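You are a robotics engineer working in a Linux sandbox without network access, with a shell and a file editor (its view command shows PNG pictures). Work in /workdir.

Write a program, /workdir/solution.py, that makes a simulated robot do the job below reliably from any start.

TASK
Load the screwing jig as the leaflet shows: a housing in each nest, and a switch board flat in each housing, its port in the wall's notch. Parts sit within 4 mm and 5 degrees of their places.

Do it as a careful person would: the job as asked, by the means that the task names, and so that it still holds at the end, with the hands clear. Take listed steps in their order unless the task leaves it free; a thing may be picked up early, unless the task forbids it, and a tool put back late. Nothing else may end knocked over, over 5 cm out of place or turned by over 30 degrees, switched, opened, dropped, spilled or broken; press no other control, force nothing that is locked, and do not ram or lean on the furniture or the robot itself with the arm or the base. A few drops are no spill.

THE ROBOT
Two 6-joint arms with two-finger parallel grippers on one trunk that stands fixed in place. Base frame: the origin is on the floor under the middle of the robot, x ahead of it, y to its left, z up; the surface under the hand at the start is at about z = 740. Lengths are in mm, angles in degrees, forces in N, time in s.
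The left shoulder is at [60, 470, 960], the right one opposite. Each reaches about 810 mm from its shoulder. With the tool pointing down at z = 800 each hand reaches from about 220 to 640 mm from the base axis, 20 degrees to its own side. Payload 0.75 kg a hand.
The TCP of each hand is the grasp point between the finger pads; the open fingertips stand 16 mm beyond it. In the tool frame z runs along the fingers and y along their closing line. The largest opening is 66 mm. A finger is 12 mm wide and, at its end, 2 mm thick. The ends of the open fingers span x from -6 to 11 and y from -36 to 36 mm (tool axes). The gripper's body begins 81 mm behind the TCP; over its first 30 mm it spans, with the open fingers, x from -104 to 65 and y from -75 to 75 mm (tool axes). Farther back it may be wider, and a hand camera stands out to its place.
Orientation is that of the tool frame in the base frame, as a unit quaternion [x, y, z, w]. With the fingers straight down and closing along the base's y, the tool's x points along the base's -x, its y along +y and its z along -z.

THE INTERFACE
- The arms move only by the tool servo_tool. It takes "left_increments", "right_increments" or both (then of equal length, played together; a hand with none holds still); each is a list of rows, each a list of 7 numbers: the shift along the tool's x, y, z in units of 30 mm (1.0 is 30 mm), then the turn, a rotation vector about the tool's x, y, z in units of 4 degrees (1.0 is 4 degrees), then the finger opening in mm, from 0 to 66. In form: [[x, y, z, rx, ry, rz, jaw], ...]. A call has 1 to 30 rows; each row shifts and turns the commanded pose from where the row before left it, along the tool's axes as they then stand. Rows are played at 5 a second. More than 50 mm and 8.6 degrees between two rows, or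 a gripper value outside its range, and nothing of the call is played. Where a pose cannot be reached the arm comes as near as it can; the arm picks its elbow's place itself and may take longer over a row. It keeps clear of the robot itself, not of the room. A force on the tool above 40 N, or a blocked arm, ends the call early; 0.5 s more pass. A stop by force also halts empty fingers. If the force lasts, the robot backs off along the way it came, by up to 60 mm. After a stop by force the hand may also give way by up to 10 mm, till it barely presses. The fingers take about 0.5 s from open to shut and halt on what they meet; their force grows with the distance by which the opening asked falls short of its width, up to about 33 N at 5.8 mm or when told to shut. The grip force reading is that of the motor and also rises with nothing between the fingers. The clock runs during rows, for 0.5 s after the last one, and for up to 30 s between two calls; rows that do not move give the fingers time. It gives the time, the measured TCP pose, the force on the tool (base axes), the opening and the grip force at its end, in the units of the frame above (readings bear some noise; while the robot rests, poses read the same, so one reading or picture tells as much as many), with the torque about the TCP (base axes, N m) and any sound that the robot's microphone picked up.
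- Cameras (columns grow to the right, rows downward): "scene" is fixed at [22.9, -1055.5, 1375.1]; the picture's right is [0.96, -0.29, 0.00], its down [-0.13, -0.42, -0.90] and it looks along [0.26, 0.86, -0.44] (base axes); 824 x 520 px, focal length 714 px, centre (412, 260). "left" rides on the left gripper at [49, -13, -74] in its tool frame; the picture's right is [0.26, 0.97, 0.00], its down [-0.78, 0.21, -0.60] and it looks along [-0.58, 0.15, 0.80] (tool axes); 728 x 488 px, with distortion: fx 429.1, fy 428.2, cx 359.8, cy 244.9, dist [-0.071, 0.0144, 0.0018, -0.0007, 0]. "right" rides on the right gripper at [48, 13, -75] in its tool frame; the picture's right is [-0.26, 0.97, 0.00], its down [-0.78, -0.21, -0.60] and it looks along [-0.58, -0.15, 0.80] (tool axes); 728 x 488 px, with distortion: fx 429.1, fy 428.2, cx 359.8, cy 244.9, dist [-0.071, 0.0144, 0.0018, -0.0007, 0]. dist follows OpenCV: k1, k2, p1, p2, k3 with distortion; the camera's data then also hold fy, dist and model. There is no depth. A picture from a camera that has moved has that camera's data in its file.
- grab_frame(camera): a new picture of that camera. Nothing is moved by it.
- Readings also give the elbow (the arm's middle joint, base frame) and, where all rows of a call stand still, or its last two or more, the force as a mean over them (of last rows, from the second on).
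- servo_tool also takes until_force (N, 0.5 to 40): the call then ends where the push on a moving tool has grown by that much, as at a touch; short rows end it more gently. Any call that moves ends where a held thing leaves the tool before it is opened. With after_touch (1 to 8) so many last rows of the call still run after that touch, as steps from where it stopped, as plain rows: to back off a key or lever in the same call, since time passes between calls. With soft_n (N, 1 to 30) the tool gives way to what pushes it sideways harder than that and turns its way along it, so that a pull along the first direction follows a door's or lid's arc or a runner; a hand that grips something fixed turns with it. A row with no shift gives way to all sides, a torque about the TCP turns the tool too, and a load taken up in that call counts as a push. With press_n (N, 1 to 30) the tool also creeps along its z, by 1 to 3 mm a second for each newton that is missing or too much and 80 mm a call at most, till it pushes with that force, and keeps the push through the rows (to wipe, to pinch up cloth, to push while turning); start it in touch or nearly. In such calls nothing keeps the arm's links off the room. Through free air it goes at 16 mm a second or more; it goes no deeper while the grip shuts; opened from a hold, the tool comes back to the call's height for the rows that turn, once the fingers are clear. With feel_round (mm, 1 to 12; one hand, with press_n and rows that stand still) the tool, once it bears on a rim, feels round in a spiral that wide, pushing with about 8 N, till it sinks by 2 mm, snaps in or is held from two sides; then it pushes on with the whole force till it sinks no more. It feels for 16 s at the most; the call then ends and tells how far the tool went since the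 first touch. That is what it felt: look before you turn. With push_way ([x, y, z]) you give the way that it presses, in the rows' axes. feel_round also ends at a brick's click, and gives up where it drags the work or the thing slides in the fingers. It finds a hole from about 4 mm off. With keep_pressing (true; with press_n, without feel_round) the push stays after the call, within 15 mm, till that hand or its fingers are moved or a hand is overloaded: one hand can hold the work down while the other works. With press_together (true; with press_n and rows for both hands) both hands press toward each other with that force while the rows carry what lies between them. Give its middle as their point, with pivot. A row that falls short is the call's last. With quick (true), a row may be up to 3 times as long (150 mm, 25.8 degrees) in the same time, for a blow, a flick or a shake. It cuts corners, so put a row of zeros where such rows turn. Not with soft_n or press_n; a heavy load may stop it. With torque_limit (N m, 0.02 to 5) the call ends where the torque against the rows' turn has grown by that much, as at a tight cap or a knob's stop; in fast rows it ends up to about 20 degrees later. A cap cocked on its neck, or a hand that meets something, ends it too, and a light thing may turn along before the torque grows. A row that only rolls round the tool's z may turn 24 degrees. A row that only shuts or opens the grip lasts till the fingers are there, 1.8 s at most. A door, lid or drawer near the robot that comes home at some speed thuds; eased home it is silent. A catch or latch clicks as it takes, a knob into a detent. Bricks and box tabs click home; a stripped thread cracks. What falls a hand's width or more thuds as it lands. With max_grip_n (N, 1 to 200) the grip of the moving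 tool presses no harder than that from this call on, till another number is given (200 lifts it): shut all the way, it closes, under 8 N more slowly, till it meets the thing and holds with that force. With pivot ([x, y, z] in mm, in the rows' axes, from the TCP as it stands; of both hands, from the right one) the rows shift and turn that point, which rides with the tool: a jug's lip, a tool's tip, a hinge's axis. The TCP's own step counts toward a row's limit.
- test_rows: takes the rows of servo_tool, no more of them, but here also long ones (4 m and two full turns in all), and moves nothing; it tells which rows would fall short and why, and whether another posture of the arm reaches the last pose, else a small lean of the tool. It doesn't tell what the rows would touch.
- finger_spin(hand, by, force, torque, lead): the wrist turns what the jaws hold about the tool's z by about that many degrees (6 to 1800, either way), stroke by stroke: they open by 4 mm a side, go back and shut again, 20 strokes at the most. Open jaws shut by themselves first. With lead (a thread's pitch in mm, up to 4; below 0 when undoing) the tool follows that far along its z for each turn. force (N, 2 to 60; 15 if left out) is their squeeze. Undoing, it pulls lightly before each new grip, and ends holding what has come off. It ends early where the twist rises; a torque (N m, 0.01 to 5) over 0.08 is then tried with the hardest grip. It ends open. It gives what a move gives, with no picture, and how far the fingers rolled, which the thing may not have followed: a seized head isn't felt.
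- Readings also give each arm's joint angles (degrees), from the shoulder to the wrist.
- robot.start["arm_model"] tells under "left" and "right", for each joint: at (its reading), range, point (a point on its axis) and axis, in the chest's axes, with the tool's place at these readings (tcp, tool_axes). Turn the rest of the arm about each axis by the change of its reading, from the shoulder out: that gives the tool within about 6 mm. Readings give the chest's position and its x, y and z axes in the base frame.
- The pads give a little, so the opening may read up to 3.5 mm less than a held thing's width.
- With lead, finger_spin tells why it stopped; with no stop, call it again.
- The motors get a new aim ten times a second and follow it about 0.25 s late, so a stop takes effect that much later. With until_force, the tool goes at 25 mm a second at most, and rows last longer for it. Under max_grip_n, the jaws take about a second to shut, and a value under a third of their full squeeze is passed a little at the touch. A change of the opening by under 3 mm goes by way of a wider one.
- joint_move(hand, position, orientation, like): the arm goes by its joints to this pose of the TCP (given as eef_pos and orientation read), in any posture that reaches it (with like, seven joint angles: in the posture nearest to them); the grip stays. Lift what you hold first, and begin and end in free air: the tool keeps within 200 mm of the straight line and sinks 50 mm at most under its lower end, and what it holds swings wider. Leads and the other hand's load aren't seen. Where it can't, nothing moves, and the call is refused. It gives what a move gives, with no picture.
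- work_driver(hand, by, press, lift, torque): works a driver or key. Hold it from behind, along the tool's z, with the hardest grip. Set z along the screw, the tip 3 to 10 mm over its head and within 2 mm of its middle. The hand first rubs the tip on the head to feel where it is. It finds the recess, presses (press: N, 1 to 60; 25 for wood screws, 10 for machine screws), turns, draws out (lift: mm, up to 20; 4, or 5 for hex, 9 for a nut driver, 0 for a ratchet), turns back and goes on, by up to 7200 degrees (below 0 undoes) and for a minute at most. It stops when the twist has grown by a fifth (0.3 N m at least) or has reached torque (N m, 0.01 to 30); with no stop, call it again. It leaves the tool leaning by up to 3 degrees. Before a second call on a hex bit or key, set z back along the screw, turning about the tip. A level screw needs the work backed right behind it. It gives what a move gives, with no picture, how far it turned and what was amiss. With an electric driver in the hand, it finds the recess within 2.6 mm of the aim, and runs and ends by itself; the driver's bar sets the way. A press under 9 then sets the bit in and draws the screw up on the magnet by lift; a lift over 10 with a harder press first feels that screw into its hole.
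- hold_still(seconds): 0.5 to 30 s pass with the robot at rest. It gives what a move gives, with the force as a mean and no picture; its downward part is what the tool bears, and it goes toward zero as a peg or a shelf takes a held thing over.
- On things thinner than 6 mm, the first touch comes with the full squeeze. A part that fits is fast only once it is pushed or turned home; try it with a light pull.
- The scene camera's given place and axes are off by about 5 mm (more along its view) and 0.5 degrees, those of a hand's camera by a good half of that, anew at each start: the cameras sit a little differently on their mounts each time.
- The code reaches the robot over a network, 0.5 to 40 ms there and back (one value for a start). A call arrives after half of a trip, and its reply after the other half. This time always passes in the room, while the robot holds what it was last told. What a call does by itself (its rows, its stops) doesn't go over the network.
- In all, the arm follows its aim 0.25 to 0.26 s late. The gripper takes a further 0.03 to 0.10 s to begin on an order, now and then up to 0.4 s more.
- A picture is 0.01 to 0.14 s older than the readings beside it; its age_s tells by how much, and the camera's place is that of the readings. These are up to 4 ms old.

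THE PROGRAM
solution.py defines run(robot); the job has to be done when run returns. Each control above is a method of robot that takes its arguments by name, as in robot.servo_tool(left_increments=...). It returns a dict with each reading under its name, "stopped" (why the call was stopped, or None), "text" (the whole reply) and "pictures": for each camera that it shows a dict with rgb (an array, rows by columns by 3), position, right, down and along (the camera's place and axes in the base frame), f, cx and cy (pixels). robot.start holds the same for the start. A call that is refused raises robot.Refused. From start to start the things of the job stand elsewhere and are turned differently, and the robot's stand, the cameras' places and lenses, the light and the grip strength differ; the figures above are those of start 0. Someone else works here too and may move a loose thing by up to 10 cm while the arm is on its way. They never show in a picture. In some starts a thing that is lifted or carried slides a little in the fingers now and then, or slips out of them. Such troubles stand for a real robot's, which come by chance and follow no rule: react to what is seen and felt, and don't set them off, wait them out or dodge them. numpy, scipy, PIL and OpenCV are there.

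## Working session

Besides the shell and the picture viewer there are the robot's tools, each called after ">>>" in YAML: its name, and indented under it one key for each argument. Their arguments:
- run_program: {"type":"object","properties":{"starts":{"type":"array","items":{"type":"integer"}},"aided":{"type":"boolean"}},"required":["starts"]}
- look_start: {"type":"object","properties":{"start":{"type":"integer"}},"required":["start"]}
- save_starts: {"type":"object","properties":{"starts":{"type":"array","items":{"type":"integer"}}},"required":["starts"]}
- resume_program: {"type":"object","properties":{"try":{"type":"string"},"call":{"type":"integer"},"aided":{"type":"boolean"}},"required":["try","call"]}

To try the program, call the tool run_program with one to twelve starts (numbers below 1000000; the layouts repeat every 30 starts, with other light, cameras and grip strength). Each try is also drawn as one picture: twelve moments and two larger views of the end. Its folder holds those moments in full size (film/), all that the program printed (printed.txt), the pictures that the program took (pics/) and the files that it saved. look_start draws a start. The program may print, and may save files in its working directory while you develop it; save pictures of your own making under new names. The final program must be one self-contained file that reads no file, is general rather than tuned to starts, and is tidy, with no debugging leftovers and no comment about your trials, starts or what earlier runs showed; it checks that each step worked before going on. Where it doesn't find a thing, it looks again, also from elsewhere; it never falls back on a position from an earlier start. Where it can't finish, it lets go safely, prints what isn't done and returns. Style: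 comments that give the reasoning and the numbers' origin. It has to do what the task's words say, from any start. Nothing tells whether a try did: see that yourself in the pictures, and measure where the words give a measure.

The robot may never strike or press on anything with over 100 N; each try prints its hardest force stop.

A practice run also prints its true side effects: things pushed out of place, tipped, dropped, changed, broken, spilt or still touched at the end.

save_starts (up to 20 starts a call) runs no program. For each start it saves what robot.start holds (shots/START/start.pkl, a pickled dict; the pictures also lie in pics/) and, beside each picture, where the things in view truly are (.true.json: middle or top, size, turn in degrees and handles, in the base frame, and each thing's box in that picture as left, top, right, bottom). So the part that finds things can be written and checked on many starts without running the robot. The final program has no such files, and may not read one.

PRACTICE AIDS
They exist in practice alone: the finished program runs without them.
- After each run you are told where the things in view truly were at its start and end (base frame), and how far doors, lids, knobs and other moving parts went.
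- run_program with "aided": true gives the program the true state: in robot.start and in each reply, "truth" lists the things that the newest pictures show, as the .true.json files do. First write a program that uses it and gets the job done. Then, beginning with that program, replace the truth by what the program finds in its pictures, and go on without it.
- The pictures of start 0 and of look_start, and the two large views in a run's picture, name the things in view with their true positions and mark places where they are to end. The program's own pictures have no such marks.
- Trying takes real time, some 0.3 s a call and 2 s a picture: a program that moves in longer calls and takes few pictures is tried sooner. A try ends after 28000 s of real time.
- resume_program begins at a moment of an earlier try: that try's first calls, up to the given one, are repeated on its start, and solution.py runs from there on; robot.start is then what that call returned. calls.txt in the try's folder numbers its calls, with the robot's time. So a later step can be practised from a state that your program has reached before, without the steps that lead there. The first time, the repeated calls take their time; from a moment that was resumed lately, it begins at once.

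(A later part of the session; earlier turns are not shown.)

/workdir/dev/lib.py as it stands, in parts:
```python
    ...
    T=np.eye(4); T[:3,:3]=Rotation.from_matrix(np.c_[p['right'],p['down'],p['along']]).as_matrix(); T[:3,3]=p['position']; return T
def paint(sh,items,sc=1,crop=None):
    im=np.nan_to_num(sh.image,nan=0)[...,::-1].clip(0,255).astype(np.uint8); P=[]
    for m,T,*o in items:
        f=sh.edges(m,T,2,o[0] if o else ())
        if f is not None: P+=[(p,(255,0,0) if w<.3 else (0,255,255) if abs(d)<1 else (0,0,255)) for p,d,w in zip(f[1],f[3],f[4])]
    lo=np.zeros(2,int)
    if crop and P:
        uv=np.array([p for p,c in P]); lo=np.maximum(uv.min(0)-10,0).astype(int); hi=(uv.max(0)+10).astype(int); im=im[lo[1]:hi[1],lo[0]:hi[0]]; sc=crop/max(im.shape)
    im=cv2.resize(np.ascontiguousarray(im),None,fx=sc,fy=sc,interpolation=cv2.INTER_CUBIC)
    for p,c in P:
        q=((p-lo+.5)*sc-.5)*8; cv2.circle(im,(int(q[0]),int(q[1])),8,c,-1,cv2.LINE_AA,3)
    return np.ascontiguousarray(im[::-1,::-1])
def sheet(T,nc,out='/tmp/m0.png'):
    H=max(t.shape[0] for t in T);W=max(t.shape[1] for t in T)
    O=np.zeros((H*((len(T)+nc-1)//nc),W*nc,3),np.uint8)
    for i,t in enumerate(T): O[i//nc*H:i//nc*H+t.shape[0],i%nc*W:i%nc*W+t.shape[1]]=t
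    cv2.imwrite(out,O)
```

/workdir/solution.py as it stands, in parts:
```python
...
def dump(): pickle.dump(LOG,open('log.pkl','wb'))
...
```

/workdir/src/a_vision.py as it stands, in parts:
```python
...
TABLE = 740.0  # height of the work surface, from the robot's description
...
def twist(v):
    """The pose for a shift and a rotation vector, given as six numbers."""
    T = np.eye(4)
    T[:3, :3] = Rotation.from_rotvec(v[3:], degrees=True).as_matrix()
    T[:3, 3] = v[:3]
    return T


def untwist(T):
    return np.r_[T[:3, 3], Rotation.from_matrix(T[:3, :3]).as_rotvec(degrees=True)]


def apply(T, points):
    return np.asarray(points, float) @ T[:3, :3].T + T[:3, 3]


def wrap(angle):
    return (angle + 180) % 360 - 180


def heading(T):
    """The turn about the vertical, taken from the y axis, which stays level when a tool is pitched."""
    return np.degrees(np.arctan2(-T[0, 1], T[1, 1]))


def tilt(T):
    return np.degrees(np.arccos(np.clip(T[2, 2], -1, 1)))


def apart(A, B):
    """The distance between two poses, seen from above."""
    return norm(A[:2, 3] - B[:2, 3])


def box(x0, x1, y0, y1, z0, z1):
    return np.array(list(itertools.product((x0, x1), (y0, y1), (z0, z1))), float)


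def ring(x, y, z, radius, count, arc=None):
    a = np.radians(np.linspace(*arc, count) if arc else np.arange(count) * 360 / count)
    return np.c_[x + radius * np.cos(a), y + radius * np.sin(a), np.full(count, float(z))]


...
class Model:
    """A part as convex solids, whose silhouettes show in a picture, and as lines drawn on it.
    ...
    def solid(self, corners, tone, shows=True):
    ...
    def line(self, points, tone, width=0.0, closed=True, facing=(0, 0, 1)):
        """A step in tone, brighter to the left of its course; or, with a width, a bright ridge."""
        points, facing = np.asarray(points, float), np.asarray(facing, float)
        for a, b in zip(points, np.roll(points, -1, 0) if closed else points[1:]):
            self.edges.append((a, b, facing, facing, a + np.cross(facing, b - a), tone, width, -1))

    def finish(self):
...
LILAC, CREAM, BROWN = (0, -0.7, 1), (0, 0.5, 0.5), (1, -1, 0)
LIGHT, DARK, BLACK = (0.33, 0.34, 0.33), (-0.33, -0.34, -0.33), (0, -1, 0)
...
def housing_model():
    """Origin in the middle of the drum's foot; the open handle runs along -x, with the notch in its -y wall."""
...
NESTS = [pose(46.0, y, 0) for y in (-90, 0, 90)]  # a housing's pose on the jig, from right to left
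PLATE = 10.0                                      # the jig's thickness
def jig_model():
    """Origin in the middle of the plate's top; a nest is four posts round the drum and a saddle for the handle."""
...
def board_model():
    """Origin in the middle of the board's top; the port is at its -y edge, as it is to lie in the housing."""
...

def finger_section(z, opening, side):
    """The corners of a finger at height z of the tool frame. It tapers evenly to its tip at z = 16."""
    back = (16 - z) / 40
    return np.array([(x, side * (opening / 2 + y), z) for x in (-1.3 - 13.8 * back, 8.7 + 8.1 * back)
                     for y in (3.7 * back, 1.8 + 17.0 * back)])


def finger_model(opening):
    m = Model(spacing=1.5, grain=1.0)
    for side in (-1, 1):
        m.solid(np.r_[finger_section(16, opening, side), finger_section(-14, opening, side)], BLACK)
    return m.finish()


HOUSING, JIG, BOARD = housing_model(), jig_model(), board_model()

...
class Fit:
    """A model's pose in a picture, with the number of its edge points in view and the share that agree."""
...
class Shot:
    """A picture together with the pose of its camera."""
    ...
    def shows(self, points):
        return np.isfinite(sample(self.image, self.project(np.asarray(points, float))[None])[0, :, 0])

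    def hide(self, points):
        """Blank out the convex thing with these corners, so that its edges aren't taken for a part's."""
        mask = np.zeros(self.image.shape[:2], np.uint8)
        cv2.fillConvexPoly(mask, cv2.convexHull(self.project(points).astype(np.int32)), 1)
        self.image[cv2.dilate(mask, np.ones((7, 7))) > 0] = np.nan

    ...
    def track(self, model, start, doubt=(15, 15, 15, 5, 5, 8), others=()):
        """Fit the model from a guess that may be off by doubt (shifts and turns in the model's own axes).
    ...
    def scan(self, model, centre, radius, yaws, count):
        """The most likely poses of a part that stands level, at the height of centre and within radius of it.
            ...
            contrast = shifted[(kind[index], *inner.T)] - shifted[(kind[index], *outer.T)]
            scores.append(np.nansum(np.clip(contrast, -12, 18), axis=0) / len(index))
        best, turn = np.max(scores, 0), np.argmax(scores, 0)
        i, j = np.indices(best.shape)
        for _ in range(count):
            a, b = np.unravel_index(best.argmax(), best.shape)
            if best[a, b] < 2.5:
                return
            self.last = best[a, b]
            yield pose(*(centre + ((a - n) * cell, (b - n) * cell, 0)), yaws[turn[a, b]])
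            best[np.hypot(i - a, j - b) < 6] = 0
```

View /tmp/m0.png

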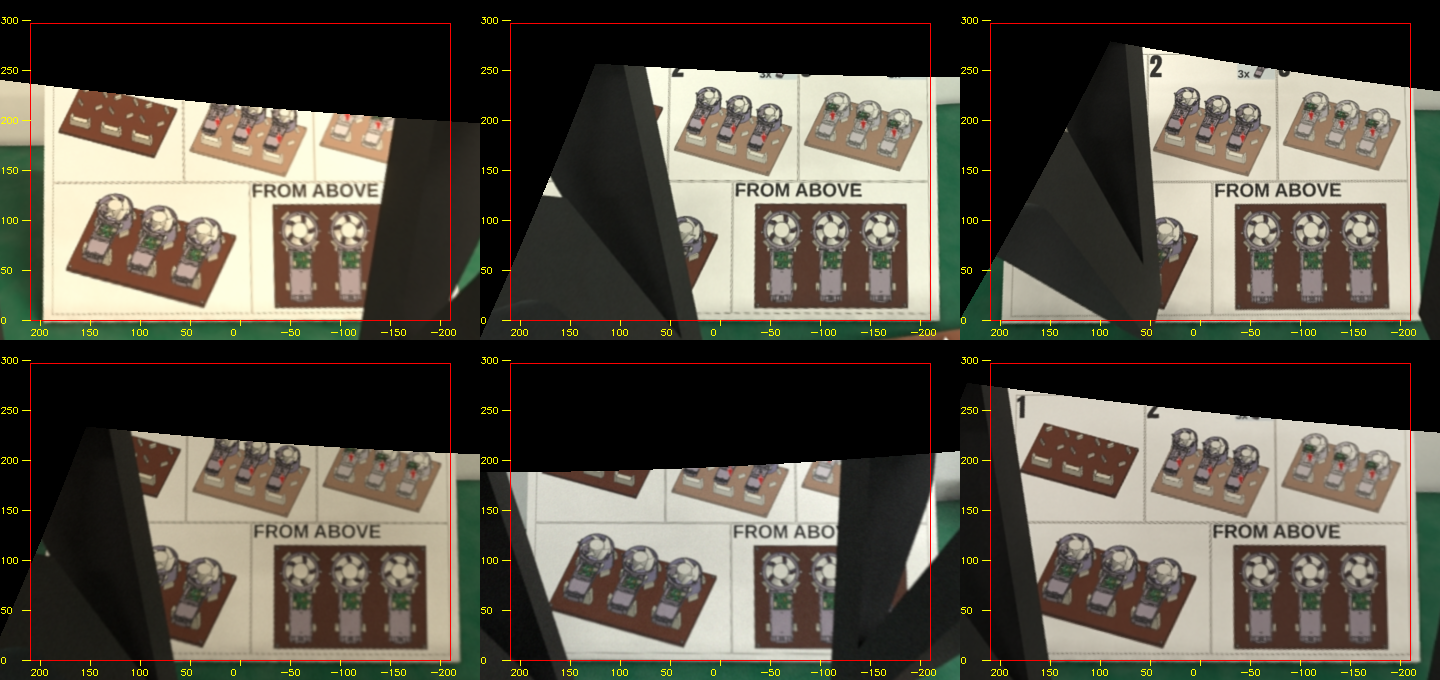

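```bash
cd /workdir; python3 - <<'E'
s=open('src/a_vision.py').read()
s=s.replace('''def finger_section(''','''def leaflet_model():
    """Origin in the middle of its lower edge: an A3 card that leans back by 27 degrees, told by its dark prints."""
    m = Model(spacing=8.0, grain=8.0)
    card = pose(pitch=27)
    m.solid(apply(card, box(0, 2, -210, 210, 0, 297)), CREAM)
    for corners in (((-23, 12), (-23, 116), (-176, 116), (-176, 12)), ((185, 50), (153, 118), (14, 84), (47, 13)),
                    ((193, 192), (168, 238), (74, 209), (97, 162))):
        m.line(apply(card, [(0, y, z) for y, z in corners[::-1]]), BLACK, facing=-card[:3, 0])
    m.solid(box(110, 193, -150, 150, 0, 150), CREAM, shows=False)  # its prop
    return m.finish()


def finger_section(''')
s=s.replace('''        m.solid(np.r_[finger_section(16, opening, side), finger_section(-14, opening, side)], BLACK)
    return m.finish()
''','''        m.solid(np.r_[finger_section(16, opening, side), finger_section(-14, opening, side)], BLACK)
    m.edges = [edge for edge in m.edges if max(edge[0][2], edge[1][2]) > 0]  # the cut at the back isn't real
    return m.finish()
''').replace("m = Model(spacing=1.5, grain=1.0)","m = Model(spacing=1.5, grain=2.5)")
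s=s.replace("HOUSING, JIG, BOARD = housing_model(), jig_model(), board_model()","HOUSING, JIG, BOARD, LEAFLET = housing_model(), jig_model(), board_model(), leaflet_model()")
s=s.replace("            self.last = best[a, b]\n","")
s=s.replace('''    return np.asarray(points, float) @ T[:3, :3].T + T[:3, 3]''','''    """The points as moved by a pose, or by each of a stack of poses."""
    return np.asarray(points, float) @ np.swapaxes(T[..., :3, :3], -1, -2) + (T[:3, 3] if T.ndim == 2 else T[..., None, :3, 3])''')
s=s.replace("np.degrees(np.arctan2(-T[0, 1], T[1, 1]))","np.degrees(np.arctan2(-T[..., 0, 1], T[..., 1, 1]))")
open('src/a_vision.py','w').write(s)
E
cat > src/b_arm.py <<'E'


# -------------------------------------------------------------------------------------------------------- arms

class Setback(Exception):
    """A step didn't work; the job goes on from a new look."""


# Friction lets the command of waist, shoulder and elbow run ahead by about these angles before the joint follows
# (read off by moving each to and fro). The wrist's joints have next to none.
PLAY = np.radians([0.24, 0.50, 0.33])
STRETCH = 590.0  # of the 606 from shoulder to wrist; the rest is left for corrections
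TIP = np.array([3.7, 0.0, 16.0])  # the middle between the fingertips, in the tool frame


def hand_pose(x, y, z, yaw=0.0, lean=0.0):
    """The tool's pose with its fingertips at a point: camera looking along yaw, wrist leaning back by lean."""
    return pose(x, y, z, yaw, 180 - lean) @ pose(*-TIP)


def raised(T, by):
    return pose(z=by) @ T


class Arm:
    """One arm. Its pose is the reading, corrected by the tilt and height error that its camera last showed."""

    def __init__(self, robot, side):
        self.robot, self.side = robot, side
        model = robot.start["arm_model"][side]
        joints = np.array(model["point"])
        self.shoulder = joints[1] + robot.start["chest position"]
        self.hand_length = norm(np.array(model["tcp"]) - joints[5])
        self.askew, self.sunk = np.eye(3), 0.0
        self.note(robot.start)
        self.aim = self.read.copy()  # the commanded pose, which the rows of the next call start from
        self.slack = np.zeros(3)     # where each big joint's command stands within its play
        self.jaw = self.opening
        picture = robot.start["pictures"][side]
        camera = pose(*picture["position"])
        camera[:3, :3] = Rotation.from_matrix(np.c_[picture["right"], picture["down"], picture["along"]]).as_matrix()
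        self.mount, self.mount_share = inv(self.read) @ camera, 0.0
        self.calibrate(picture)

    def note(self, reply):
        self.read = pose(*reply[self.side + "_eef_pos"])
        self.read[:3, :3] = Rotation.from_quat(reply[self.side + "_orientation"]).as_matrix()
        self.elbow = np.array(reply[self.side + "_elbow"])
        self.opening = reply[self.side + "_gripper_width"]

    @property
    def pose(self):
        T = raised(self.read, -self.sunk)
        T[:3, :3] = self.askew @ T[:3, :3]
        return T

    def reading_for(self, T):
        T = raised(T, self.sunk)
        T[..., :3, :3] = self.askew.T @ T[..., :3, :3]
        return T

    def level(self, T, height):
        """Correct the pose by a thing seen at T that is known to stand level at this height.

        Gives the change, to be applied to whatever else was seen in that picture.
        """
        before = self.pose
        turn = Rotation.align_vectors([(0, 0, 1)], [T[:3, 2]])[0].as_matrix()
        self.askew = turn @ self.askew
        self.sunk += (before[:3, 3] + turn @ (T[:3, 3] - before[:3, 3]))[2] - height
        return self.pose @ inv(before)

    # --- camera

    def calibrate(self, picture):
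        """The camera sits a few millimetres off its given place; the fingers in its picture show where."""
        shot, fingers = Shot(picture, self.mount), finger_model(self.opening)
        fit = Fit(np.eye(4))
        for _ in range(2):
            fit = shot.track(fingers, fit.pose, doubt=(3, 3, 4, 0.2, 0.2, 0.2))
        if fit.share > self.mount_share:
            self.mount, self.mount_share = inv(fit.pose) @ self.mount, fit.share

    def shoot(self):
        picture = self.robot.grab_frame(camera=self.side)["pictures"][self.side]
        if self.mount_share < 0.9 and self.opening > 60:
            self.calibrate(picture)
        tool = self.pose
        shot = Shot(picture, tool @ self.mount)
        for side in (-1, 1):
            shot.hide(apply(tool, np.vstack([finger_section(z, self.opening, side) for z in range(16, -65, -8)])))
        return shot

    # --- reach

    def wrist(self, T):
        """The wrist's centre as seen from the shoulder, for a reading or a stack of them."""
        return T[..., :3, 3] - self.hand_length * T[..., :3, 2] - self.shoulder

    def bearings(self, T):
        """The waist's angle, and the hand's turn against it (the last joint, which ends at 175 degrees)."""
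        wrist = self.wrist(T)
        waist = np.degrees(np.arctan2(wrist[..., 1], wrist[..., 0]))
        return waist, wrap(heading(T) - waist)

    def strain(self, T):
        """A cost for working at these poses: zero in mid-range, infinite out of reach."""
        T = self.reading_for(T)
        stretch = norm(self.wrist(T), axis=-1)
        able = (stretch < STRETCH) & (stretch > 200) & (np.abs(self.bearings(T)[1]) < 160)
        return np.where(able, np.maximum(stretch - STRETCH + 25, 0) / 8, np.inf)

    def within_reach(self, T):
        """The reading, drawn level toward the shoulder where the arm would be fully stretched."""
        wrist = self.wrist(T)
        most = np.sqrt((STRETCH + 10) ** 2 - wrist[2] ** 2)
        return pose(*wrist[:2] * min(0, most / norm(wrist[:2]) - 1)) @ T

    def between(self, A, B, step=25.0, turn=6.0):
        """Poses on the straight way from A to B, turning the way round that the last joint allows."""
        swing = np.sum(self.bearings(B)) - np.sum(self.bearings(A))
        rest = Rotation.from_matrix(A[:3, :3].T @ (pose(yaw=-swing) @ B)[:3, :3]).as_rotvec(degrees=True)
        count = int(max(norm(B[:3, 3] - A[:3, 3]) / step, (abs(swing) + norm(rest)) / turn)) + 1
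        share = np.arange(1, count + 1)[:, None] / count
        way = np.tile(np.eye(4), (count, 1, 1))
        way[:, :3, :3] = (Rotation.from_rotvec(share * (0, 0, swing), degrees=True) * Rotation.from_matrix(A[:3, :3])
                          * Rotation.from_rotvec(share * rest, degrees=True)).as_matrix()
        way[:, :3, 3] = A[:3, 3] + share * (B[:3, 3] - A[:3, 3])
        return way

    # --- motion

    def big_joints(self):
        """Per radian of waist, shoulder and elbow: the wrist's shift, and the tool's shift and turn."""
        wrist = self.wrist(self.read)
        across = np.cross((0, 0, 1), wrist) / norm(wrist[:2])
        axes = np.array([(0, 0, 1), across, across])
        pivots = np.array([self.shoulder, self.shoulder, self.elbow])
        return (np.cross(axes, wrist + self.shoulder - pivots).T,
                np.c_[np.cross(axes, self.read[:3, 3] - pivots), np.degrees(axes)].T)

    def play(self, aims, **options):
        """Command these readings, one a row. A call that is stopped is a setback."""
        for first in range(0, len(aims), 30):
            way = np.array([self.aim, *aims[first:first + 30]])
            rows = [[*(untwist(inv(a) @ b) / (30, 30, 30, 4, 4, 4)).tolist(), float(self.jaw)]
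                    for a, b in zip(way, way[1:])]
            reply = self.robot.servo_tool(**{self.side + "_increments": rows}, **options)
            self.note(reply)
            self.aim = way[-1]
            for step in np.linalg.solve(self.big_joints()[0], np.diff(self.wrist(way), axis=0).T).T:
                self.slack = np.clip(self.slack + step, -PLAY, PLAY)
            if reply["stopped"]:
                self.aim = self.read.copy()
                raise Setback(f"the {self.side} arm was stopped: {reply['stopped']}")

    def move(self, *goals, step=25.0, turn=6.0):
        """Go through these poses in straight lines; friction leaves the tool some millimetres off."""
        aims = [self.aim]
        for goal in goals:
            way = self.between(aims[-1], self.within_reach(self.reading_for(goal)), step, turn)
            aims += [self.within_reach(T) for T in way]
        self.play(aims[1:])

    def nudge(self, goal, step=8.0):
        """Add to the command what the tool lacks of the goal, after taking up the play of joints that reverse."""
        goal = self.reading_for(goal)
        to_wrist, to_tool = self.big_joints()
        need = np.linalg.solve(to_wrist, self.wrist(goal) - self.wrist(self.read))
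        share = np.clip(need / np.radians(0.08), -1, 1)  # a joint that is all but there is left alone
        lead = to_tool @ (np.abs(share) * (np.sign(need) * PLAY - self.slack))
        ready = twist(np.r_[0, 0, 0, lead[3:]]) @ self.aim
        ready[:3, 3] = self.aim[:3, 3] + lead[:3]
        aim = goal @ inv(self.read) @ ready
        aim[:3, 3] = ready[:3, 3] + goal[:3, 3] - self.read[:3, 3]
        self.play([ready, *self.between(ready, aim, step, 3.0)])

    def settle(self, goal, near=1.0, tries=5):
        """Nudge until the fingertips are that near the goal; gives whether they got there.

        It gives up once the command leads by 14 mm, about 20 N: then something is in the way.
        """
        for _ in range(tries):
            self.nudge(goal)
            off = untwist(inv(goal) @ self.pose)
            if norm(off[:3]) < near and norm(off[3:]) < near:
                return True
            if norm(self.aim[:3, 3] - self.read[:3, 3]) > 14:
                break
        return False

    def grip(self, opening, **options):
        self.jaw = opening
        self.play([self.aim] * 2, **options)
E
cat > src/c_job.py <<'E'


# --------------------------------------------------------------------------------------------------- obstacles

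STAND = Model(spacing=100.0, grain=10.0)  # the bench that the arms are mounted on, as it shows in the pictures
STAND.solid(box(0, 195, -780, 780, 0, 92), DARK, shows=False)


class Thing:
    def __init__(self, model, T):
        self.model, self.pose = model, T


class Relief:
    """The height of the bench and of the things on it, in cells of 4 mm, with each thing widened by a margin."""

    CELL, CORNER = 4.0, np.array([0.0, -800.0])

    def __init__(self, things, margin):
        heights = np.full((250, 400), TABLE, np.float32)
        for thing in [Thing(STAND, pose(z=TABLE)), *things]:
            for corners, planes, _ in thing.model.solids:
                corners, planes = apply(thing.pose, corners), planes @ inv(thing.pose)
                mask = np.zeros(heights.shape, np.uint8)
                cv2.fillConvexPoly(mask, cv2.convexHull(self.cells(corners)[:, ::-1].astype(np.int32)), 1)
                cells = np.nonzero(mask)
                roof = planes[planes[:, 2] > 0.3]
                top = (-(np.transpose(cells) * self.CELL + self.CORNER) @ roof[:, :2].T - roof[:, 3]) / roof[:, 2]
                heights[cells] = np.maximum(heights[cells], top.min(1, initial=corners[:, 2].max()))
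        size = 2 * round(margin / self.CELL) + 1
        self.heights = cv2.dilate(heights, cv2.getStructuringElement(cv2.MORPH_ELLIPSE, (size, size)))

    def cells(self, points):
        return np.clip(np.round((points[..., :2] - self.CORNER) / self.CELL), 0, (249, 399)).astype(int)

    def headroom(self, T, points):
        """How far the points stay above everything, for a pose or for each of a stack of poses."""
        points = apply(T, points)
        cells = self.cells(points)
        return (points[..., 2] - self.heights[cells[..., 0], cells[..., 1]]).min(-1)


def hand_points(opening):
    """Points on the underside of the gripper: the fingers, the body as it is described, and the camera."""
    fingers = [finger_section(z, opening, side) for z in (16, 6, -4, -20, -40, -60) for side in (-1, 1)]
    body = [(x, y, -81) for x in np.linspace(-104, 65, 9) for y in np.linspace(-75, 75, 8)]
    return np.vstack([*fingers, body, box(35, 70, -30, 30, -62, -62)])


HOUSING_POINTS = np.vstack([ring(0, 0, 0, 33, 16), ring(0, 0, 0, 18, 8), ring(0, 0, 30, 39, 4),
                            [(x, y, 26) for x in np.linspace(-128, -40, 9) for y in (-20, 0, 20)]])

# Grips across a housing's handle, behind the notch, with the fingertips as low as the handle's underside. A lean
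# about the closing line adds reach; the camera may look toward the drum or, turned about, away from it.
HANDLE_OPENING = 60.0
GRIP_CHOICES = list(itertools.product((-65, -56, -78), (0, 180), (0, 10, 20, 30, -10, -20)))
GRIPS = np.array([hand_pose(x, 0, 26, yaw, lean) for x, yaw, lean in GRIP_CHOICES])
GRIP_COSTS = np.array([abs(x + 65) / 4 + yaw / 60 + abs(lean) / 10 for x, yaw, lean in GRIP_CHOICES])
FORWARD = np.array([yaw == 0 for _, yaw, _ in GRIP_CHOICES])


# --------------------------------------------------------------------------------------------------------- job

class Job:
    def __init__(self, robot):
        self.left, self.right = Arm(robot, "left"), Arm(robot, "right")
        self.jig = self.leaflet = None
        self.housings, self.boards = [], []

    def things(self, but=None):
        return [t for t in (self.jig, self.leaflet, *self.housings, *self.boards) if t and t is not but]

    def nest(self, k):
        return self.jig.pose @ NESTS[k]

    # --- looking

    def candidates(self, shot, model, centre, radius, yaws, count=2, others=()):
        """The well-fitting poses of a part near centre, best first."""
        fits = [shot.track(model, T, others=others) for T in shot.scan(model, centre, radius, yaws, count)]
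        good = [f for f in fits if f.share > 0.6 and f.count > 90 and tilt(f.pose) < 20
                and abs(f.pose[2, 3] - centre[2]) < 30]
        return sorted(good, key=lambda f: -f.share)

    def refind(self, shot, thing, radius=30, others=()):
        yaws = heading(thing.pose) + np.arange(-8, 9, 4)
        return next(iter(self.candidates(shot, thing.model, thing.pose[:3, 3], radius, yaws, 1, others)), None)

    def tiles(self, shot, height, near=None, radius=400):
        """The centres of the squares of 200 mm on the bench that the picture shows something of."""
        for x, y in itertools.product((330, 530, 730), range(-600, 601, 200)):
            centre = np.array([x, y, height], float)
            if near is not None and np.abs(centre - near)[:2].max() > radius + 100:
                continue
            if shot.shows(centre + box(-70, 70, -70, 70, 0, 0)).any() and norm(centre - shot.camera[:3, 3]) < 650:
                yield centre

    def see_jig(self, arm, shot, others=()):
        """Find the jig, or find it again, and level the arm by it."""
        others = [(h.model, h.pose) for h in self.housings] if not others else others
        if self.jig:
            fit = self.refind(shot, self.jig, 35, others)
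        else:
            # One nest further on, two thirds of the jig still fit; so the best fit is taken, and only a good one.
            fits = [f for centre in self.tiles(shot, TABLE + PLATE)
                    for f in self.candidates(shot, JIG, centre, 110, np.arange(-180, 180, 4), 2, others)]
            fit = max((f for f in fits if f.share > 0.72 and f.count > 500), key=lambda f: f.share, default=None)
        if fit is None or fit.spread[3:].max() > 0.5:
            return False
        change = arm.level(fit.pose, TABLE + PLATE)
        shot.camera = change @ shot.camera
        self.jig = Thing(JIG, change @ fit.pose)
        return True

    def see_leaflet(self, shot):
        fits = [f for centre in self.tiles(shot, TABLE)
                for f in self.candidates(shot, LEAFLET, centre, 110, np.arange(-60, 61, 4), 1)]
        if fits:
            self.leaflet = Thing(LEAFLET, max(fits, key=lambda f: f.share).pose)

    def see_housings(self, arm, shot, levelled, near=None, radius=400):
        """Bring the list of housings up to date with a picture; gives those that it shows."""
        fits = [f for centre in self.tiles(shot, TABLE + 3, near, radius)
                for f in self.candidates(shot, HOUSING, centre, 110, np.arange(0, 360, 6), 3)]
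        # A drum alone fits at any turn, so enough of the handle has to show.
        fits = sorted((f for f in fits if f.spread[5] < 0.5 and f.count > 140), key=lambda f: -f.share * f.count)
        change = np.eye(4)
        if fits and not levelled and tilt(fits[0].pose) < 8 and not (self.jig and self.on_jig(fits[0].pose)):
            change = arm.level(fits[0].pose, TABLE)
            shot.camera = change @ shot.camera
        seen = []
        for T in (change @ f.pose for f in fits):
            if all(apart(T, h.pose) > 55 for h in seen):  # two drums can't be nearer than 68 mm
                seen.append(Thing(HOUSING, T))
        self.housings = seen + [old for old in self.housings if all(apart(old.pose, h.pose) > 55 for h in seen)]
        return seen

    def look(self, arm, near=None, radius=400):
        shot = arm.shoot()
        seen = self.see_housings(arm, shot, self.see_jig(arm, shot), near, radius)
        return shot, seen

    def on_jig(self, T):
        return (np.abs((inv(self.jig.pose) @ T)[:2, 3]) < (110, 155)).all()

    def survey(self):
        """Look the bench over from 290 mm up, above the leaflet's top, until everything is found."""
        views = [(self.right, 260, -130, 10), (self.left, 260, 180, 0), (self.right, 370, -60, 10),
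                 (self.left, 390, 220, 0), (self.right, 240, -10, 25), (self.left, 240, 330, 0),
                 (self.right, 300, -280, 0), (self.left, 470, 300, 0), (self.right, 430, -200, 0),
                 (self.left, 300, 90, -30), (self.right, 300, -200, 50), (self.left, 300, 350, -50)]
        for arm, x, y, yaw in views:
            self.park(self.left if arm is self.right else self.right, near=(x, y))
            arm.jaw = 66
            arm.move(raised(arm.pose, max(0, TABLE + 200 - arm.pose[2, 3])), hand_pose(x, y, TABLE + 270, yaw), step=40)
            shot, _ = self.look(arm)
            if not self.leaflet:
                self.see_leaflet(shot)
            if self.jig and self.leaflet and len(self.housings) >= 3:
                return

    # --- getting about

    def park(self, arm, near=None):
        """Take an arm to its own side, unless it is well away from where the other is needed."""
        rest = hand_pose(300, arm.shoulder[1] * 0.9, TABLE + 230)
        if apart(arm.pose, rest) > 50 and (near is None or norm(arm.pose[:2, 3] - near) < 330):
            arm.move(raised(arm.pose, max(0, TABLE + 130 - arm.pose[2, 3])))
            self.travel(arm, rest)

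    def travel(self, arm, goal, load=None, load_points=None, margin=20.0, room=18.0):
        """Go to a pose over whatever is in the way, but no higher than need be: what slips shouldn't fall far.

        The straight way is weighed against detours over the open middle of the bench, with the turn made on
        either leg. Near both ends the hand may be lower than elsewhere, as it rises and sinks on the spot.
        """
        start = arm.pose
        points = hand_points(max(arm.jaw, arm.opening))
        if load:
            points = np.r_[points, apply(inv(start) @ load.pose, load_points)]
        relief = Relief(self.things(but=load), margin)
        height = min(start[2, 3], goal[2, 3])
        A, B = (raised(T, height - T[2, 3]) for T in (start, goal))
        routes = [[A, B]]
        for share, x, turned in itertools.product((0, 0.5, 1), (300, 360, 420), (A, B)):
            via = turned.copy()
            via[:2, 3] = x, A[1, 3] + share * (B[1, 3] - A[1, 3])
            if np.isfinite(arm.strain(via)):
                routes.append([A, via, B])
        best = None
        for route in routes:
            way = np.vstack([[A], *(arm.between(a, b, 12, 6) for a, b in zip(route, route[1:]))])
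            lift = max(0, room - relief.headroom(way, points).min())
            cost = 5 * lift + norm(np.diff(way[:, :3, 3], axis=0), axis=1).sum()
            if best is None or cost < best[0]:
                best = cost, [raised(T, lift) for T in route]
        route = best[1]
        floor = route[0][2, 3]
        route = [raised(T, max(0, z - floor)) for T, z in zip(route, np.linspace(start[2, 3], goal[2, 3], len(route)))]
        arm.move(*route, goal, step=20 if load else 35, turn=5 if load else 8)

    # --- housings

    def grip_costs(self, arm, relief, T):
        """The cost of each grip on a housing that stands at T (or at each of a stack of poses)."""
        tools = T[..., None, :, :] @ GRIPS
        clear = relief.headroom(tools, hand_points(HANDLE_OPENING)) > 1
        return np.where(clear, GRIP_COSTS + np.maximum(arm.strain(tools), arm.strain(raised(tools, 45))), np.inf)

    def plan(self, housing, k):
        """Which arm takes the housing with which grip, and where it sets it down.

        Only the right arm reaches all nests. What it can't bring there is first set down within its reach.
        """
        relief = Relief(self.things(but=housing), 4)
        into_nest = np.where(FORWARD, self.right.strain(raised(self.nest(k) @ GRIPS, 30)), np.inf)
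        direct = self.grip_costs(self.right, relief, housing.pose) + into_nest
        if np.isfinite(direct).any():
            return self.right, GRIPS[direct.argmin()], self.nest(k)
        spots = np.array([pose(x, y, TABLE, yaw) for x in range(250, 471, 20) for y in range(-100, 221, 16)
                          for yaw in range(0, 360, 20)])
        wide = Relief(self.things(but=housing), 12)
        spots = spots[wide.headroom(spots, HOUSING_POINTS) > -0.5]
        onward = (self.grip_costs(self.right, wide, spots) + into_nest).min(1)
        spots, onward = spots[np.isfinite(onward)], onward[np.isfinite(onward)]
        roomy = Relief(self.things(but=housing), 28).headroom(spots, HOUSING_POINTS) > -0.5
        onward += (np.abs(wrap(heading(spots) - heading(housing.pose))) / 60 + 2 * ~roomy
                   + norm(spots[:, :2, 3] - housing.pose[:2, 3], axis=1) / 100)
        options = []
        for arm in (self.left, self.right):
            cost = self.grip_costs(arm, relief, housing.pose) + self.grip_costs(arm, wide, spots) + onward[:, None]
            if np.isfinite(cost).any():
                spot, grip = np.unravel_index(cost.argmin(), cost.shape)
                options.append((cost.min(), (arm, GRIPS[grip], spots[spot])))
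        if not options:
            raise Setback("no grip reaches a housing")
        return min(options, key=lambda option: option[0])[1]

    def seated(self, housing, k):
        off = untwist(inv(self.nest(k)) @ housing.pose)
        return norm(off[:3]) < 3 and norm(off[3:]) < 3

    def pick_housing(self, arm, housing, grip):
        """Come down on the handle in two looks; gives the housing as it sits in the hand."""
        for hover in (25, 0):
            if hover:
                arm.move(raised(housing.pose @ grip, hover + 8))
            if not arm.settle(raised(housing.pose @ grip, hover), near=2.0 if hover else 1.5) and not hover:
                raise Setback("the fingers didn't get down beside the handle")
            shot = arm.shoot()
            fit = self.refind(shot, housing, 15)
            if fit is None:
                raise Setback("the housing isn't where it was")
            housing.pose = fit.pose
        if norm(untwist(inv(housing.pose @ grip) @ arm.pose)[:3]) > 2.5:
            arm.settle(housing.pose @ grip, near=1.5)
        held = inv(arm.pose) @ housing.pose
        arm.grip(0)
        if not 35 < arm.opening < 44:  # the handle is 41 mm wide, and the pads give
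            raise Setback("the handle isn't between the fingers")
        return held

    def see_held(self, arm, shot, thing, held):
        """Measure anew how a thing sits in the hand, as it may have slid."""
        thing.pose = arm.pose @ held
        fit = shot.track(thing.model, thing.pose, doubt=(4, 2, 4, 3, 6, 3))
        if fit.share < 0.6:
            fit = self.refind(shot, thing, 15)
        if fit is None:
            raise Setback("the part isn't in the hand")
        thing.pose = fit.pose
        return inv(arm.pose) @ fit.pose

    def carry_housing(self, arm, housing, held, goal):
        """Set the housing down at goal, which is measured from the jig anew on the way down."""
        on_jig = inv(self.jig.pose) @ goal
        arm.move(raised(arm.pose, 25), step=10)
        held = self.see_held(arm, arm.shoot(), housing, held)
        self.travel(arm, raised(goal, 36) @ inv(held), housing, HOUSING_POINTS)
        for hover in (30, 16, 0):
            shot = arm.shoot()
            held = self.see_held(arm, shot, housing, held)
            self.see_jig(arm, shot)
            goal = self.jig.pose @ on_jig
            if hover:
                arm.settle(raised(goal, hover) @ inv(held), near=1.2)
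        arm.settle(raised(goal, 7) @ inv(held), near=1.2, tries=2)
        for _ in range(2):
            arm.nudge(raised(goal, -1.5) @ inv(held), step=3)
        housing.pose = arm.pose @ held
        arm.grip(HANDLE_OPENING)
        arm.move(raised(arm.pose, 30), raised(arm.pose, 70), step=15)

    def load_housing(self, k):
        for _ in range(10):
            if any(self.seated(h, k) for h in self.housings):
                return
            loose = [h for h in self.housings if not any(self.seated(h, n) for n in range(k))]
            housing = min(loose, key=lambda h: apart(h.pose, self.jig.pose))
            arm, grip, goal = self.plan(housing, k)
            self.park(self.left if arm is self.right else self.right)
            arm.jaw = HANDLE_OPENING
            self.travel(arm, raised(housing.pose @ grip, 80))
            _, seen = self.look(arm, housing.pose[:3, 3], 120)
            found = min(seen, key=lambda h: apart(h.pose, housing.pose), default=None)
            if found is None or apart(found.pose, housing.pose) > 30:
                print("moved"); continue
            again = self.plan(found, k)
            if again[0] is not arm or tilt(inv(again[1]) @ grip) > 25 or abs(heading(inv(again[1]) @ grip)) > 90:
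                continue
            _, grip, goal = again
            held = self.pick_housing(arm, found, grip)
            self.carry_housing(arm, found, held, goal)
            self.look(arm, goal[:3, 3], 60)


def run(robot):
    job = Job(robot)
    job.survey()
    for k in range(3):
        job.load_housing(k)
E
cat > dev/debug.py <<'E'


# ---- dev only
import pickle as _pk, time as _tm, functools as _ft
np.set_printoptions(suppress=True, linewidth=220, precision=1)
_S = dict(n=0, call=0, shots=[], depth=0)
_NAME = {id(HOUSING): 'H', id(JIG): 'J', id(BOARD): 'B', id(LEAFLET): 'L'}
def _u(T): return np.r_[T[:3, 3], Rotation.from_matrix(T[:3, :3]).as_euler('ZYX', degrees=True)]
def _t(T): return np.r_[T[:3, 3], Rotation.from_matrix((T @ pose(pitch=180))[:3, :3]).as_euler('ZYX', degrees=True)]
def _f(v):
    if isinstance(v, np.ndarray): return str(_u(v) if v[2, 2] > 0 else _t(v)) if v.shape == (4, 4) else '' if v.size > 6 else str(v)
    if isinstance(v, Arm): return v.side
    if isinstance(v, Thing): return _NAME.get(id(v.model), '?') + _f(v.pose)
    if isinstance(v, Fit): return 'fit%s n%d %.2f sd%s' % (_f(v.pose), v.count, v.share, np.array2string(v.spread, precision=2) if v.spread is not None else '')
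    if isinstance(v, (list, tuple)): return '(' + ', '.join(map(_f, v)) + ')'
    if isinstance(v, Shot): return 'shot%d' % v.n
    if isinstance(v, float): return '%.2f' % v
    return '' if isinstance(v, (Model, Relief)) else str(v)
def _trace(cls, name, pre=True):
    if not hasattr(cls, name): return
    fn = getattr(cls, name)
    @_ft.wraps(fn)
    def w(self, *a, **k):
        ind = ' ' * _S['depth']
        if pre: print(ind + '>', name, *map(_f, a))
        _S['depth'] += 1
        try: r = fn(self, *a, **k)
        except Setback as e: print(ind + '!!', name, e); raise
        finally: _S['depth'] -= 1
        if r is not None or not pre: print(ind + '<', name, _f(r))
        return r
    setattr(cls, name, w)
class _Rob:
    def __init__(s, r): s.r = r; s.start = r.start; s.Refused = r.Refused
    def servo_tool(s, **k):
        r = s.r.servo_tool(**k); _S['call'] += 1; _S['last'] = r; return r
    def grab_frame(s, **k):
        r = s.r.grab_frame(**k); _S['call'] += 1; _S['pic'] = r; return r
    def __getattr__(s, n): return getattr(s.r, n)
_play = Arm.play
def _p(self, aims, **k):
    try: _play(self, aims, **k)
    finally:
        r = _S['last']
        print(' ' * _S['depth'] + '. c%d t%.0f %s rows%d' % (_S['call'], r['time'], self.side[0], len(aims)), _t(self.pose), 'lag', (self.aim - self.read)[:3, 3], 'F', r[self.side + '_force'], 'w', self.opening, r['stopped'] or '', r.get('sound') or '')
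Arm.play = _p
_shoot = Arm.shoot
def _sh(self):
    s = _shoot(self); _S['n'] += 1; s.n = _S['n']; pic = _S['pic']['pictures'][self.side]
    s.rec = dict(n=s.n, call=_S['call'], side=self.side, pic={k: v for k, v in pic.items() if k != 'rgb'}, tool=self.pose, read=self.read.copy(), mount=self.mount, opening=self.opening, fits=[], truth=_S['pic'].get('truth'))
    cv2.imwrite('s%03d.png' % s.n, pic['rgb'][..., ::-1]); _S['shots'].append(s.rec)
    print(' ' * _S['depth'] + '# shot', s.n, 'c%d' % _S['call'], self.side, 'askew', Rotation.from_matrix(self.askew).as_rotvec(degrees=True), 'sunk %.1f' % self.sunk)
    return s
Arm.shoot = _sh
_track = Shot.track
def _tr(self, model, start, *a, **k):
    f = _track(self, model, start, *a, **k)
    if hasattr(self, 'rec') and id(model) in _NAME:
        self.rec['fits'].append((_NAME[id(model)], inv(self.camera) @ f.pose, f.count, f.share, inv(self.camera) @ start))
        if f.share > .45: print(' ' * _S['depth'] + '  ~', _NAME[id(model)], _f(f))
    return f
Shot.track = _tr
for _n in [n for n, v in vars(Job).items() if callable(v) and n not in 'things nest candidates refind tiles on_jig seated grip_costs __init__ look'.split()]:
    if not getattr(getattr(Job, _n), 'quiet', 0): _trace(Job, _n, not _n.startswith('see'))
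_trace(Arm, 'settle')
_run = run
def run(robot):
    import sys, io, traceback
    out = sys.stdout; sys.stdout = buf = io.StringIO()
    try: (experiment if 'experiment' in globals() else _run)(_Rob(robot))
    except Exception: print(traceback.format_exc())
    finally:
        sys.stdout = out; open('log.txt', 'w').write(buf.getvalue()); _pk.dump(_S['shots'], open('shots.pkl', 'wb'))
        L = buf.getvalue().splitlines(); print('\n'.join([l[:150] for l in L if l.lstrip().startswith('!!')][-6:] + [l[:200] for l in L[-2:]]))
E
cat > dev/build.sh <<'E'
#!/bin/sh
# build.sh final | dev [experiment file]
cd /workdir
if [ "$1" = final ]; then cat src/*.py > solution.py; else cat src/*.py dev/debug.py $2 > solution.py; fi
python3 -c "exec(open('solution.py').read())"
E
cat > dev/show.py <<'E'
# show.py run ncol [-c size] [-r] shots...   overlays of the fits
from lib import *
run=glob.glob(f'/workdir/runs/{sys.argv[1]}*')[0]; nc=int(sys.argv[2]); a=sys.argv[3:]; crop=None; raw=False
if a[0]=='-c': crop=int(a[1]); a=a[2:]
if a[0]=='-r': raw=True; a=a[1:]
R={r['n']:r for r in pickle.load(open(run+'/shots.pkl','rb'))}; M=dict(H=HOUSING,J=JIG,B=BOARD,L=LEAFLET); O=[]
for n in map(int,a):
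    r=R[n]; rgb=cv2.imread(run+'/s%03d.png'%n)[...,::-1]; sh=Shot({**r['pic'],'rgb':rgb},np.eye(4)); keep=sh.image.copy()
    for sd in (-1,1): sh.hide(apply(inv(r['mount']),np.vstack([finger_section(z,r['opening'],sd) for z in range(16,-65,-8)])))
    it=[(M[k],T) for k,T,c,s,_ in r['fits'] if s>.45 and not raw]
    im=paint(sh,it,crop=crop,base=rgb); cv2.putText(im,str(n),(5,20),0,.7,(255,255,255),2); O.append(im)
sheet(O,nc)
E
sed -i 's/def paint(sh,items,sc=1,crop=None):/def paint(sh,items,sc=1,crop=None,base=None):/; s/im=np.nan_to_num(sh.image,nan=0)\[/im=(np.nan_to_num(sh.image,nan=0) if base is None else base)[/' dev/lib.py
chmod +x dev/build.sh; dev/build.sh dev
cat > dev/t3.py <<'E'
from lib import *
from lay import things
class R: pass
for s in range(0,30,2):
    d=pickle.load(open(f'../shots/{s}/start.pkl','rb')); r=R(); r.start=d; j=Job(r); out=[]
    for arm in (j.right,j.left):
        r.grab_frame=lambda camera:d
        t=time.time(); sh,_=j.look(arm)
        if not j.leaflet: j.see_leaflet(sh)
        out.append((round(arm.mount_share,2),round(time.time()-t,1)))
    H=[pose(*t['centre'][:2],740,t['yaw']+90)@pose(48.5) for t in things(s) if t['name']=='open fan housing']
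    L=[pose(*t['centre'][:2],740,t['yaw']+90)@pose(-96.5) for t in things(s) if t['name']=='leaflet']
    e=lambda T,C:(lambda c:(round(apart(c,T)),round(wrap(heading(c)-heading(T)))))(min(C,key=lambda c:apart(c,T)))
    print(s,out,'jig',j.jig and untwist(j.jig.pose)[[0,1,5]].round(),'L',j.leaflet and (e(j.leaflet.pose,L) if L else '?'),'H',[e(h.pose,H) for h in j.housings])
E
cd dev; python3 t3.py
```

```text
0 [(np.float64(0.98), 7.2), (np.float64(0.98), 2.4)] jig [ 372. -123.   -0.] L (6, 0) H [(12, -1), (6, 0)]
2 [(np.float64(0.95), 5.0), (np.float64(0.92), 1.5)] jig [ 371. -224.   -1.] L (11, 1) H [(10, 0), (12, 0), (9, 0)]
4 [(np.float64(0.9), 5.4), (np.float64(0.98), 2.6)] jig [ 324. -116.   -1.] L (1, 1) H [(13, 0), (1, 0)]
6 [(np.float64(0.92), 5.2), (np.float64(0.94), 1.6)] jig [ 326. -167.    7.] L (32, -7) H [(26, -4), (10, -5), (26, -7)]
8 [(np.float64(1.0), 6.6), (np.float64(0.99), 6.3)] jig None L (30, 5) H [(12, 1), (3, 2), (8, 1)]
10 [(np.float64(0.86), 5.8), (np.float64(1.0), 4.9)] jig None L (7, 1) H []
12 [(np.float64(0.91), 6.4), (np.float64(0.94), 2.0)] jig [ 379. -218.    1.] L (7, -1) H [(17, -1), (17, -1), (15, 0)]
14 [(np.float64(0.98), 5.9), (np.float64(1.0), 2.4)] jig [ 369. -120.   -3.] L (17, 3) H [(5, 1), (8, 1), (9, 1)]
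16 [(np.float64(1.0), 6.4), (np.float64(1.0), 3.0)] jig [ 329. -220.    2.] L (6, -3) H []
18 [(np.float64(0.96), 6.2), (np.float64(0.84), 3.3)] jig [ 327. -173.   -3.] L (13, 2) H [(10, 4), (13, 3), (9, 3)]
20 [(np.float64(0.97), 7.6), (np.float64(0.97), 2.8)] jig [ 364. -214.   -3.] L (13, 3) H [(8, 1), (2, 3), (7, -32)]
22 [(np.float64(0.87), 6.3), (np.float64(0.95), 2.2)] jig [ 425. -163.   -0.] L ? H [(1, 0), (2, 0), (14, 0)]
24 [(np.float64(1.0), 7.1), (np.float64(0.99), 3.4)] jig [ 322. -165.   -0.] L (5, 0) H [(4, 3), (8, 0)]
26 [(np.float64(0.91), 6.3), (np.float64(0.97), 2.6)] jig [ 423. -223.   -5.] L (24, 4) H [(6, -2), (4, -1), (17, 3)]
28 [(np.float64(0.91), 6.4), (np.float64(0.99), 2.3)] jig [ 419. -124.   -3.] L (13, 3) H [(12, 0), (14, -1), (17, -1)]
```

>>> run_program:
  starts: [2]
  aided: true

```text
start 2: the program ran to its end; ended at 29 s after 15 calls; force stops 0; side effects: none; picture: runs/009_start2/film.png
truly, at the start (base frame, mm): open fan housing middle [329.0, -27.0, 765.0], turned -83.0 degrees; switch board middle [303.0, -429.0, 755.0], turned -90.0 degrees; open fan housing middle [314.0, 113.0, 765.0], turned -89.0 degrees; switch board middle [365.0, -429.0, 755.0], turned -90.0 degrees; open fan housing middle [425.0, 229.0, 765.0], turned -82.0 degrees; switch board middle [427.0, -429.0, 755.0], turned -90.0 degrees; right spare rotor middle [377.0, -21.0, 780.0], turned to 0.0 degrees (shut 0.0, open 360.0); middle spare rotor middle [362.0, 113.0, 780.0], turned to -0.0 degrees (shut 0.0, open 360.0); left spare rotor middle [473.0, 236.0, 780.0], turned to -0.0 degrees (shut 0.0, open 360.0); leaflet middle [623.0, -197.0, 873.0], turned -91.0 degrees
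truly, at the end (base frame, mm): open fan housing middle [403.0, 18.0, 765.0], turned -93.0 degrees; switch board middle [303.0, -429.0, 755.0], turned -90.0 degrees; open fan housing middle [314.0, 113.0, 765.0], turned -89.0 degrees; switch board middle [365.0, -429.0, 755.0], turned -90.0 degrees; open fan housing middle [425.0, 229.0, 765.0], turned -82.0 degrees; switch board middle [427.0, -429.0, 755.0], turned -90.0 degrees; right spare rotor middle [451.0, 15.0, 780.0], turned to -0.2 degrees (shut 0.0, open 360.0); middle spare rotor middle [362.0, 113.0, 780.0], turned to -0.0 degrees (shut 0.0, open 360.0); left spare rotor middle [473.0, 236.0, 780.0], turned to -0.0 degrees (shut 0.0, open 360.0); leaflet middle [623.0, -197.0, 873.0], turned -91.0 degrees
truly, parts that move: right spare rotor turns from 0 (shut) to 360 (open) degrees: 0 at the start, -0.2 to 0 on the way, -0.2 at the end; middle spare rotor turns from 0 (shut) to 360 (open) degrees: -0 at the start, -0 to -0 on the way, -0 at the end; left spare rotor turns from 0 (shut) to 360 (open) degrees: -0 at the start, -0 to -0 on the way, -0 at the end
 !! pick_housing the housing isn't where it was
!! load_housing the housing isn't where it was
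<run_path>.Setback: the housing isn't where it was
```

```bash
cd /workdir; cut -c1-200 runs/009*/log.txt | head -70; python3 dev/show.py 009 2 1 2 3 4
```

```text
> survey
 > park left
  . c1 t1 l rows1 [ 260.9  127.  1076.9   -0.2    0.6    1. ] lag [0.  0.2 0. ] F [2.3, -1.9, 2.0] w 66.0  
  > travel left [303.7 423.2 986.    0.   -0.    0. ]
   . c2 t4 l rows11 [303.5 422.1 983.6  -0.    0.5  -0.5] lag [0.2 1.1 2.4] F [6.8, -3.9, 1.3] w 66.0  
 . c3 t5 r rows3 [ 263.3 -126.2 1022.3    9.8    0.4   -0.4] lag [ 0.3 -3.2  3.7] F [4.9, 10.1, 1.8] w 66.0  
 # shot 1 c4 right askew [0. 0. 0.] sunk 0.0
    ~ J fit[ 366.2 -322.   759.1   -1.5    0.4   -1.6] n666 0.57 sd[0.16 0.19 0.38 0.14 0.15 0.07]
    ~ J fit[ 368.1 -231.4  757.6   -1.5    0.7   -1.3] n755 0.96 sd[0.09 0.07 0.19 0.08 0.1  0.04]
    ~ J fit[ 370.8 -141.8  754.4   -1.5    0.5   -1.4] n798 0.58 sd[0.16 0.1  0.39 0.17 0.14 0.07]
    ~ J fit[ 459.9 -233.6  758.2  178.7    0.5    1.1] n678 0.48 sd[0.23 0.14 0.34 0.18 0.21 0.12]
 < see_jig True
    ~ H fit[379.  -31.9 738.3   4.5  -1.9  -0.6] n277 0.95 sd[0.57 0.37 0.68 0.57 0.48 0.16]
    ~ H fit[366.1 100.3 738.6  -1.5  -1.   -0.5] n250 0.92 sd[0.46 1.04 1.24 0.5  0.48 0.33]
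 < see_housings (H[379.  -31.9 738.3   4.5  -1.9  -0.6], H[366.1 100.3 738.6  -1.5  -1.   -0.5])
    ~ L fit[ 525.2 -207.   738.2   -2.3    2.8   -0.3] n169 0.80 sd[0.86 0.25 0.69 0.27 0.56 0.36]
 < see_leaflet None
 > park right
  . c5 t11 r rows1 [ 263.5 -126.6 1014.7    9.9   -0.7    1.1] lag [-0.2  0.4  1. ] F [1.4, 1.8, 0.3] w 66.0  
  > travel right [ 303.7 -422.8  986.     0.    -0.     0. ]
   . c6 t14 r rows11 [ 304.7 -419.7  983.7    0.1    0.4    1. ] lag [-1.  -3.1  2.3] F [6.4, 3.2, 1.7] w 66.0  
 . c7 t16 l rows8 [ 262.7  184.1 1026.6   -0.     0.2   -0.5] lag [ 1.  -4.1 -0.6] F [-2.7, 5.6, -3.1] w 66.0  
 # shot 2 c8 left askew [0. 0. 0.] sunk 0.0
 < see_jig False
    ~ H fit[361.1 105.8 752.6   1.   -2.   -1.2] n261 0.94 sd[0.59 0.33 0.74 0.53 0.64 0.18]
    ~ H fit[375.6 -25.7 754.8   7.   -1.1  -1.8] n246 0.91 sd[0.44 0.75 1.03 0.42 0.5  0.31]
    ~ H fit[361.1 105.8 752.5   1.   -2.   -1.2] n262 0.94 sd[0.59 0.33 0.74 0.53 0.64 0.18]
    ~ H fit[467.1 225.2 754.    8.2  -0.7  -0.4] n318 0.88 sd[0.97 0.32 0.92 0.54 0.44 0.16]
 < see_housings (H[463.4 226.8 740.    8.2   0.    0. ], H[357.4 107.4 739.2   1.   -1.2  -0.8], H[371.8 -24.1 740.5   7.   -0.4  -1.3])
> load_housing 0
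 > plan H[371.8 -24.1 740.5   7.   -0.4  -1.3] 0
 < plan (right, [-61.3   0.   42.    0.   -0.    0. ], [ 415.2 -316.5  750.    -1.5    0.     0. ])
 > park left
  . c9 t19 l rows1 [ 263.1  183.6 1015.1    0.1    1.    -0.1] lag [-0.4  0.5  0. ] F [2.1, -4.0, 1.9] w 66.0  
  > travel left [303.7 423.2 986.    0.   -0.    0. ]
   . c10 t21 l rows9 [304.2 420.8 985.2   0.    0.4  -0.6] lag [-0.5  2.4  0.8] F [7.1, -2.6, 1.5] w 66.0  
 > travel right [310.6 -30.7 862.1   7.   -0.4  -1.3]
  . c11 t25 r rows14 [310.3 -32.6 864.7   7.1  -0.3  -1.2] lag [ 0.3  1.9 -2.6] F [-5.6, -12.0, 0.6] w 60.0  
 # shot 3 c12 right askew [ 1.3 -0.7  0. ] sunk 6.6
    ~ J fit[ 372.1 -226.   743.9   -1.3   -0.5    0.9] n309 0.65 sd[0.13 0.14 0.37 0.22 0.14 0.07]
 < see_jig True
    ~ H fit[375.8 -30.7 739.    5.4   0.1  -1. ] n318 0.92 sd[0.23 0.18 0.19 0.28 0.2  0.08]
 < see_housings (H[375.8 -30.7 739.    5.4   0.1  -1. ])
 > plan H[375.8 -30.7 739.    5.4   0.1  -1. ] 0
 < plan (right, [-61.3   0.   42.    0.   -0.    0. ], [ 415.  -318.9  750.    -1.3    0.     0. ])
 > pick_housing right H[375.8 -30.7 739.    5.4   0.1  -1. ] [-61.3   0.   42.    0.   -0.    0. ]
  . c13 t28 r rows3 [313.7 -32.1 820.4   6.   -0.2  -0.5] lag [ 1.  -3.6 -6.4] F [0.8, 2.3, 3.0] w 60.0  
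  > settle [314.7 -35.7 806.1   5.4   0.1  -1. ]
   . c14 t29 r rows3 [315.8 -35.5 806.    5.4  -0.2  -0.7] lag [-0.1 -3.9 -6.3] F [1.1, 1.8, 2.7] w 60.0  
  < settle True
  # shot 4 c15 right askew [ 0.4 -0.2 -0. ] sunk 3.0
 !! pick_housing the housing isn't where it was
!! load_housing the housing isn't where it was
Traceback (most recent call last):
  File "solution.py", line 983, in run
    try: (experiment if 'experiment' in globals() else _run)(_Rob(robot))
         ~~~~~~~~~~~~~~~~~~~~~~~~~~~~~~~~~~~~~~~~~~~~~~~~~~~^^^^^^^^^^^^^
  File "solution.py", line 913, in run
    job.load_housing(k)
    ~~~~~~~~~~~~~~~~^^^
  File "solution.py", line 940, in w
    try: r = fn(self, *a, **k)
             ~~^^^^^^^^^^^^^^^
  File "solution.py", line 904, in load_housing
    held = self.pick_housing(arm, found, grip)
  File "solution.py", line 940, in w
    try: r = fn(self, *a, **k)
             ~~^^^^^^^^^^^^^^^
  File "solution.py", line 845, in pick_housing
    raise Setback("the housing isn't where it was")
```

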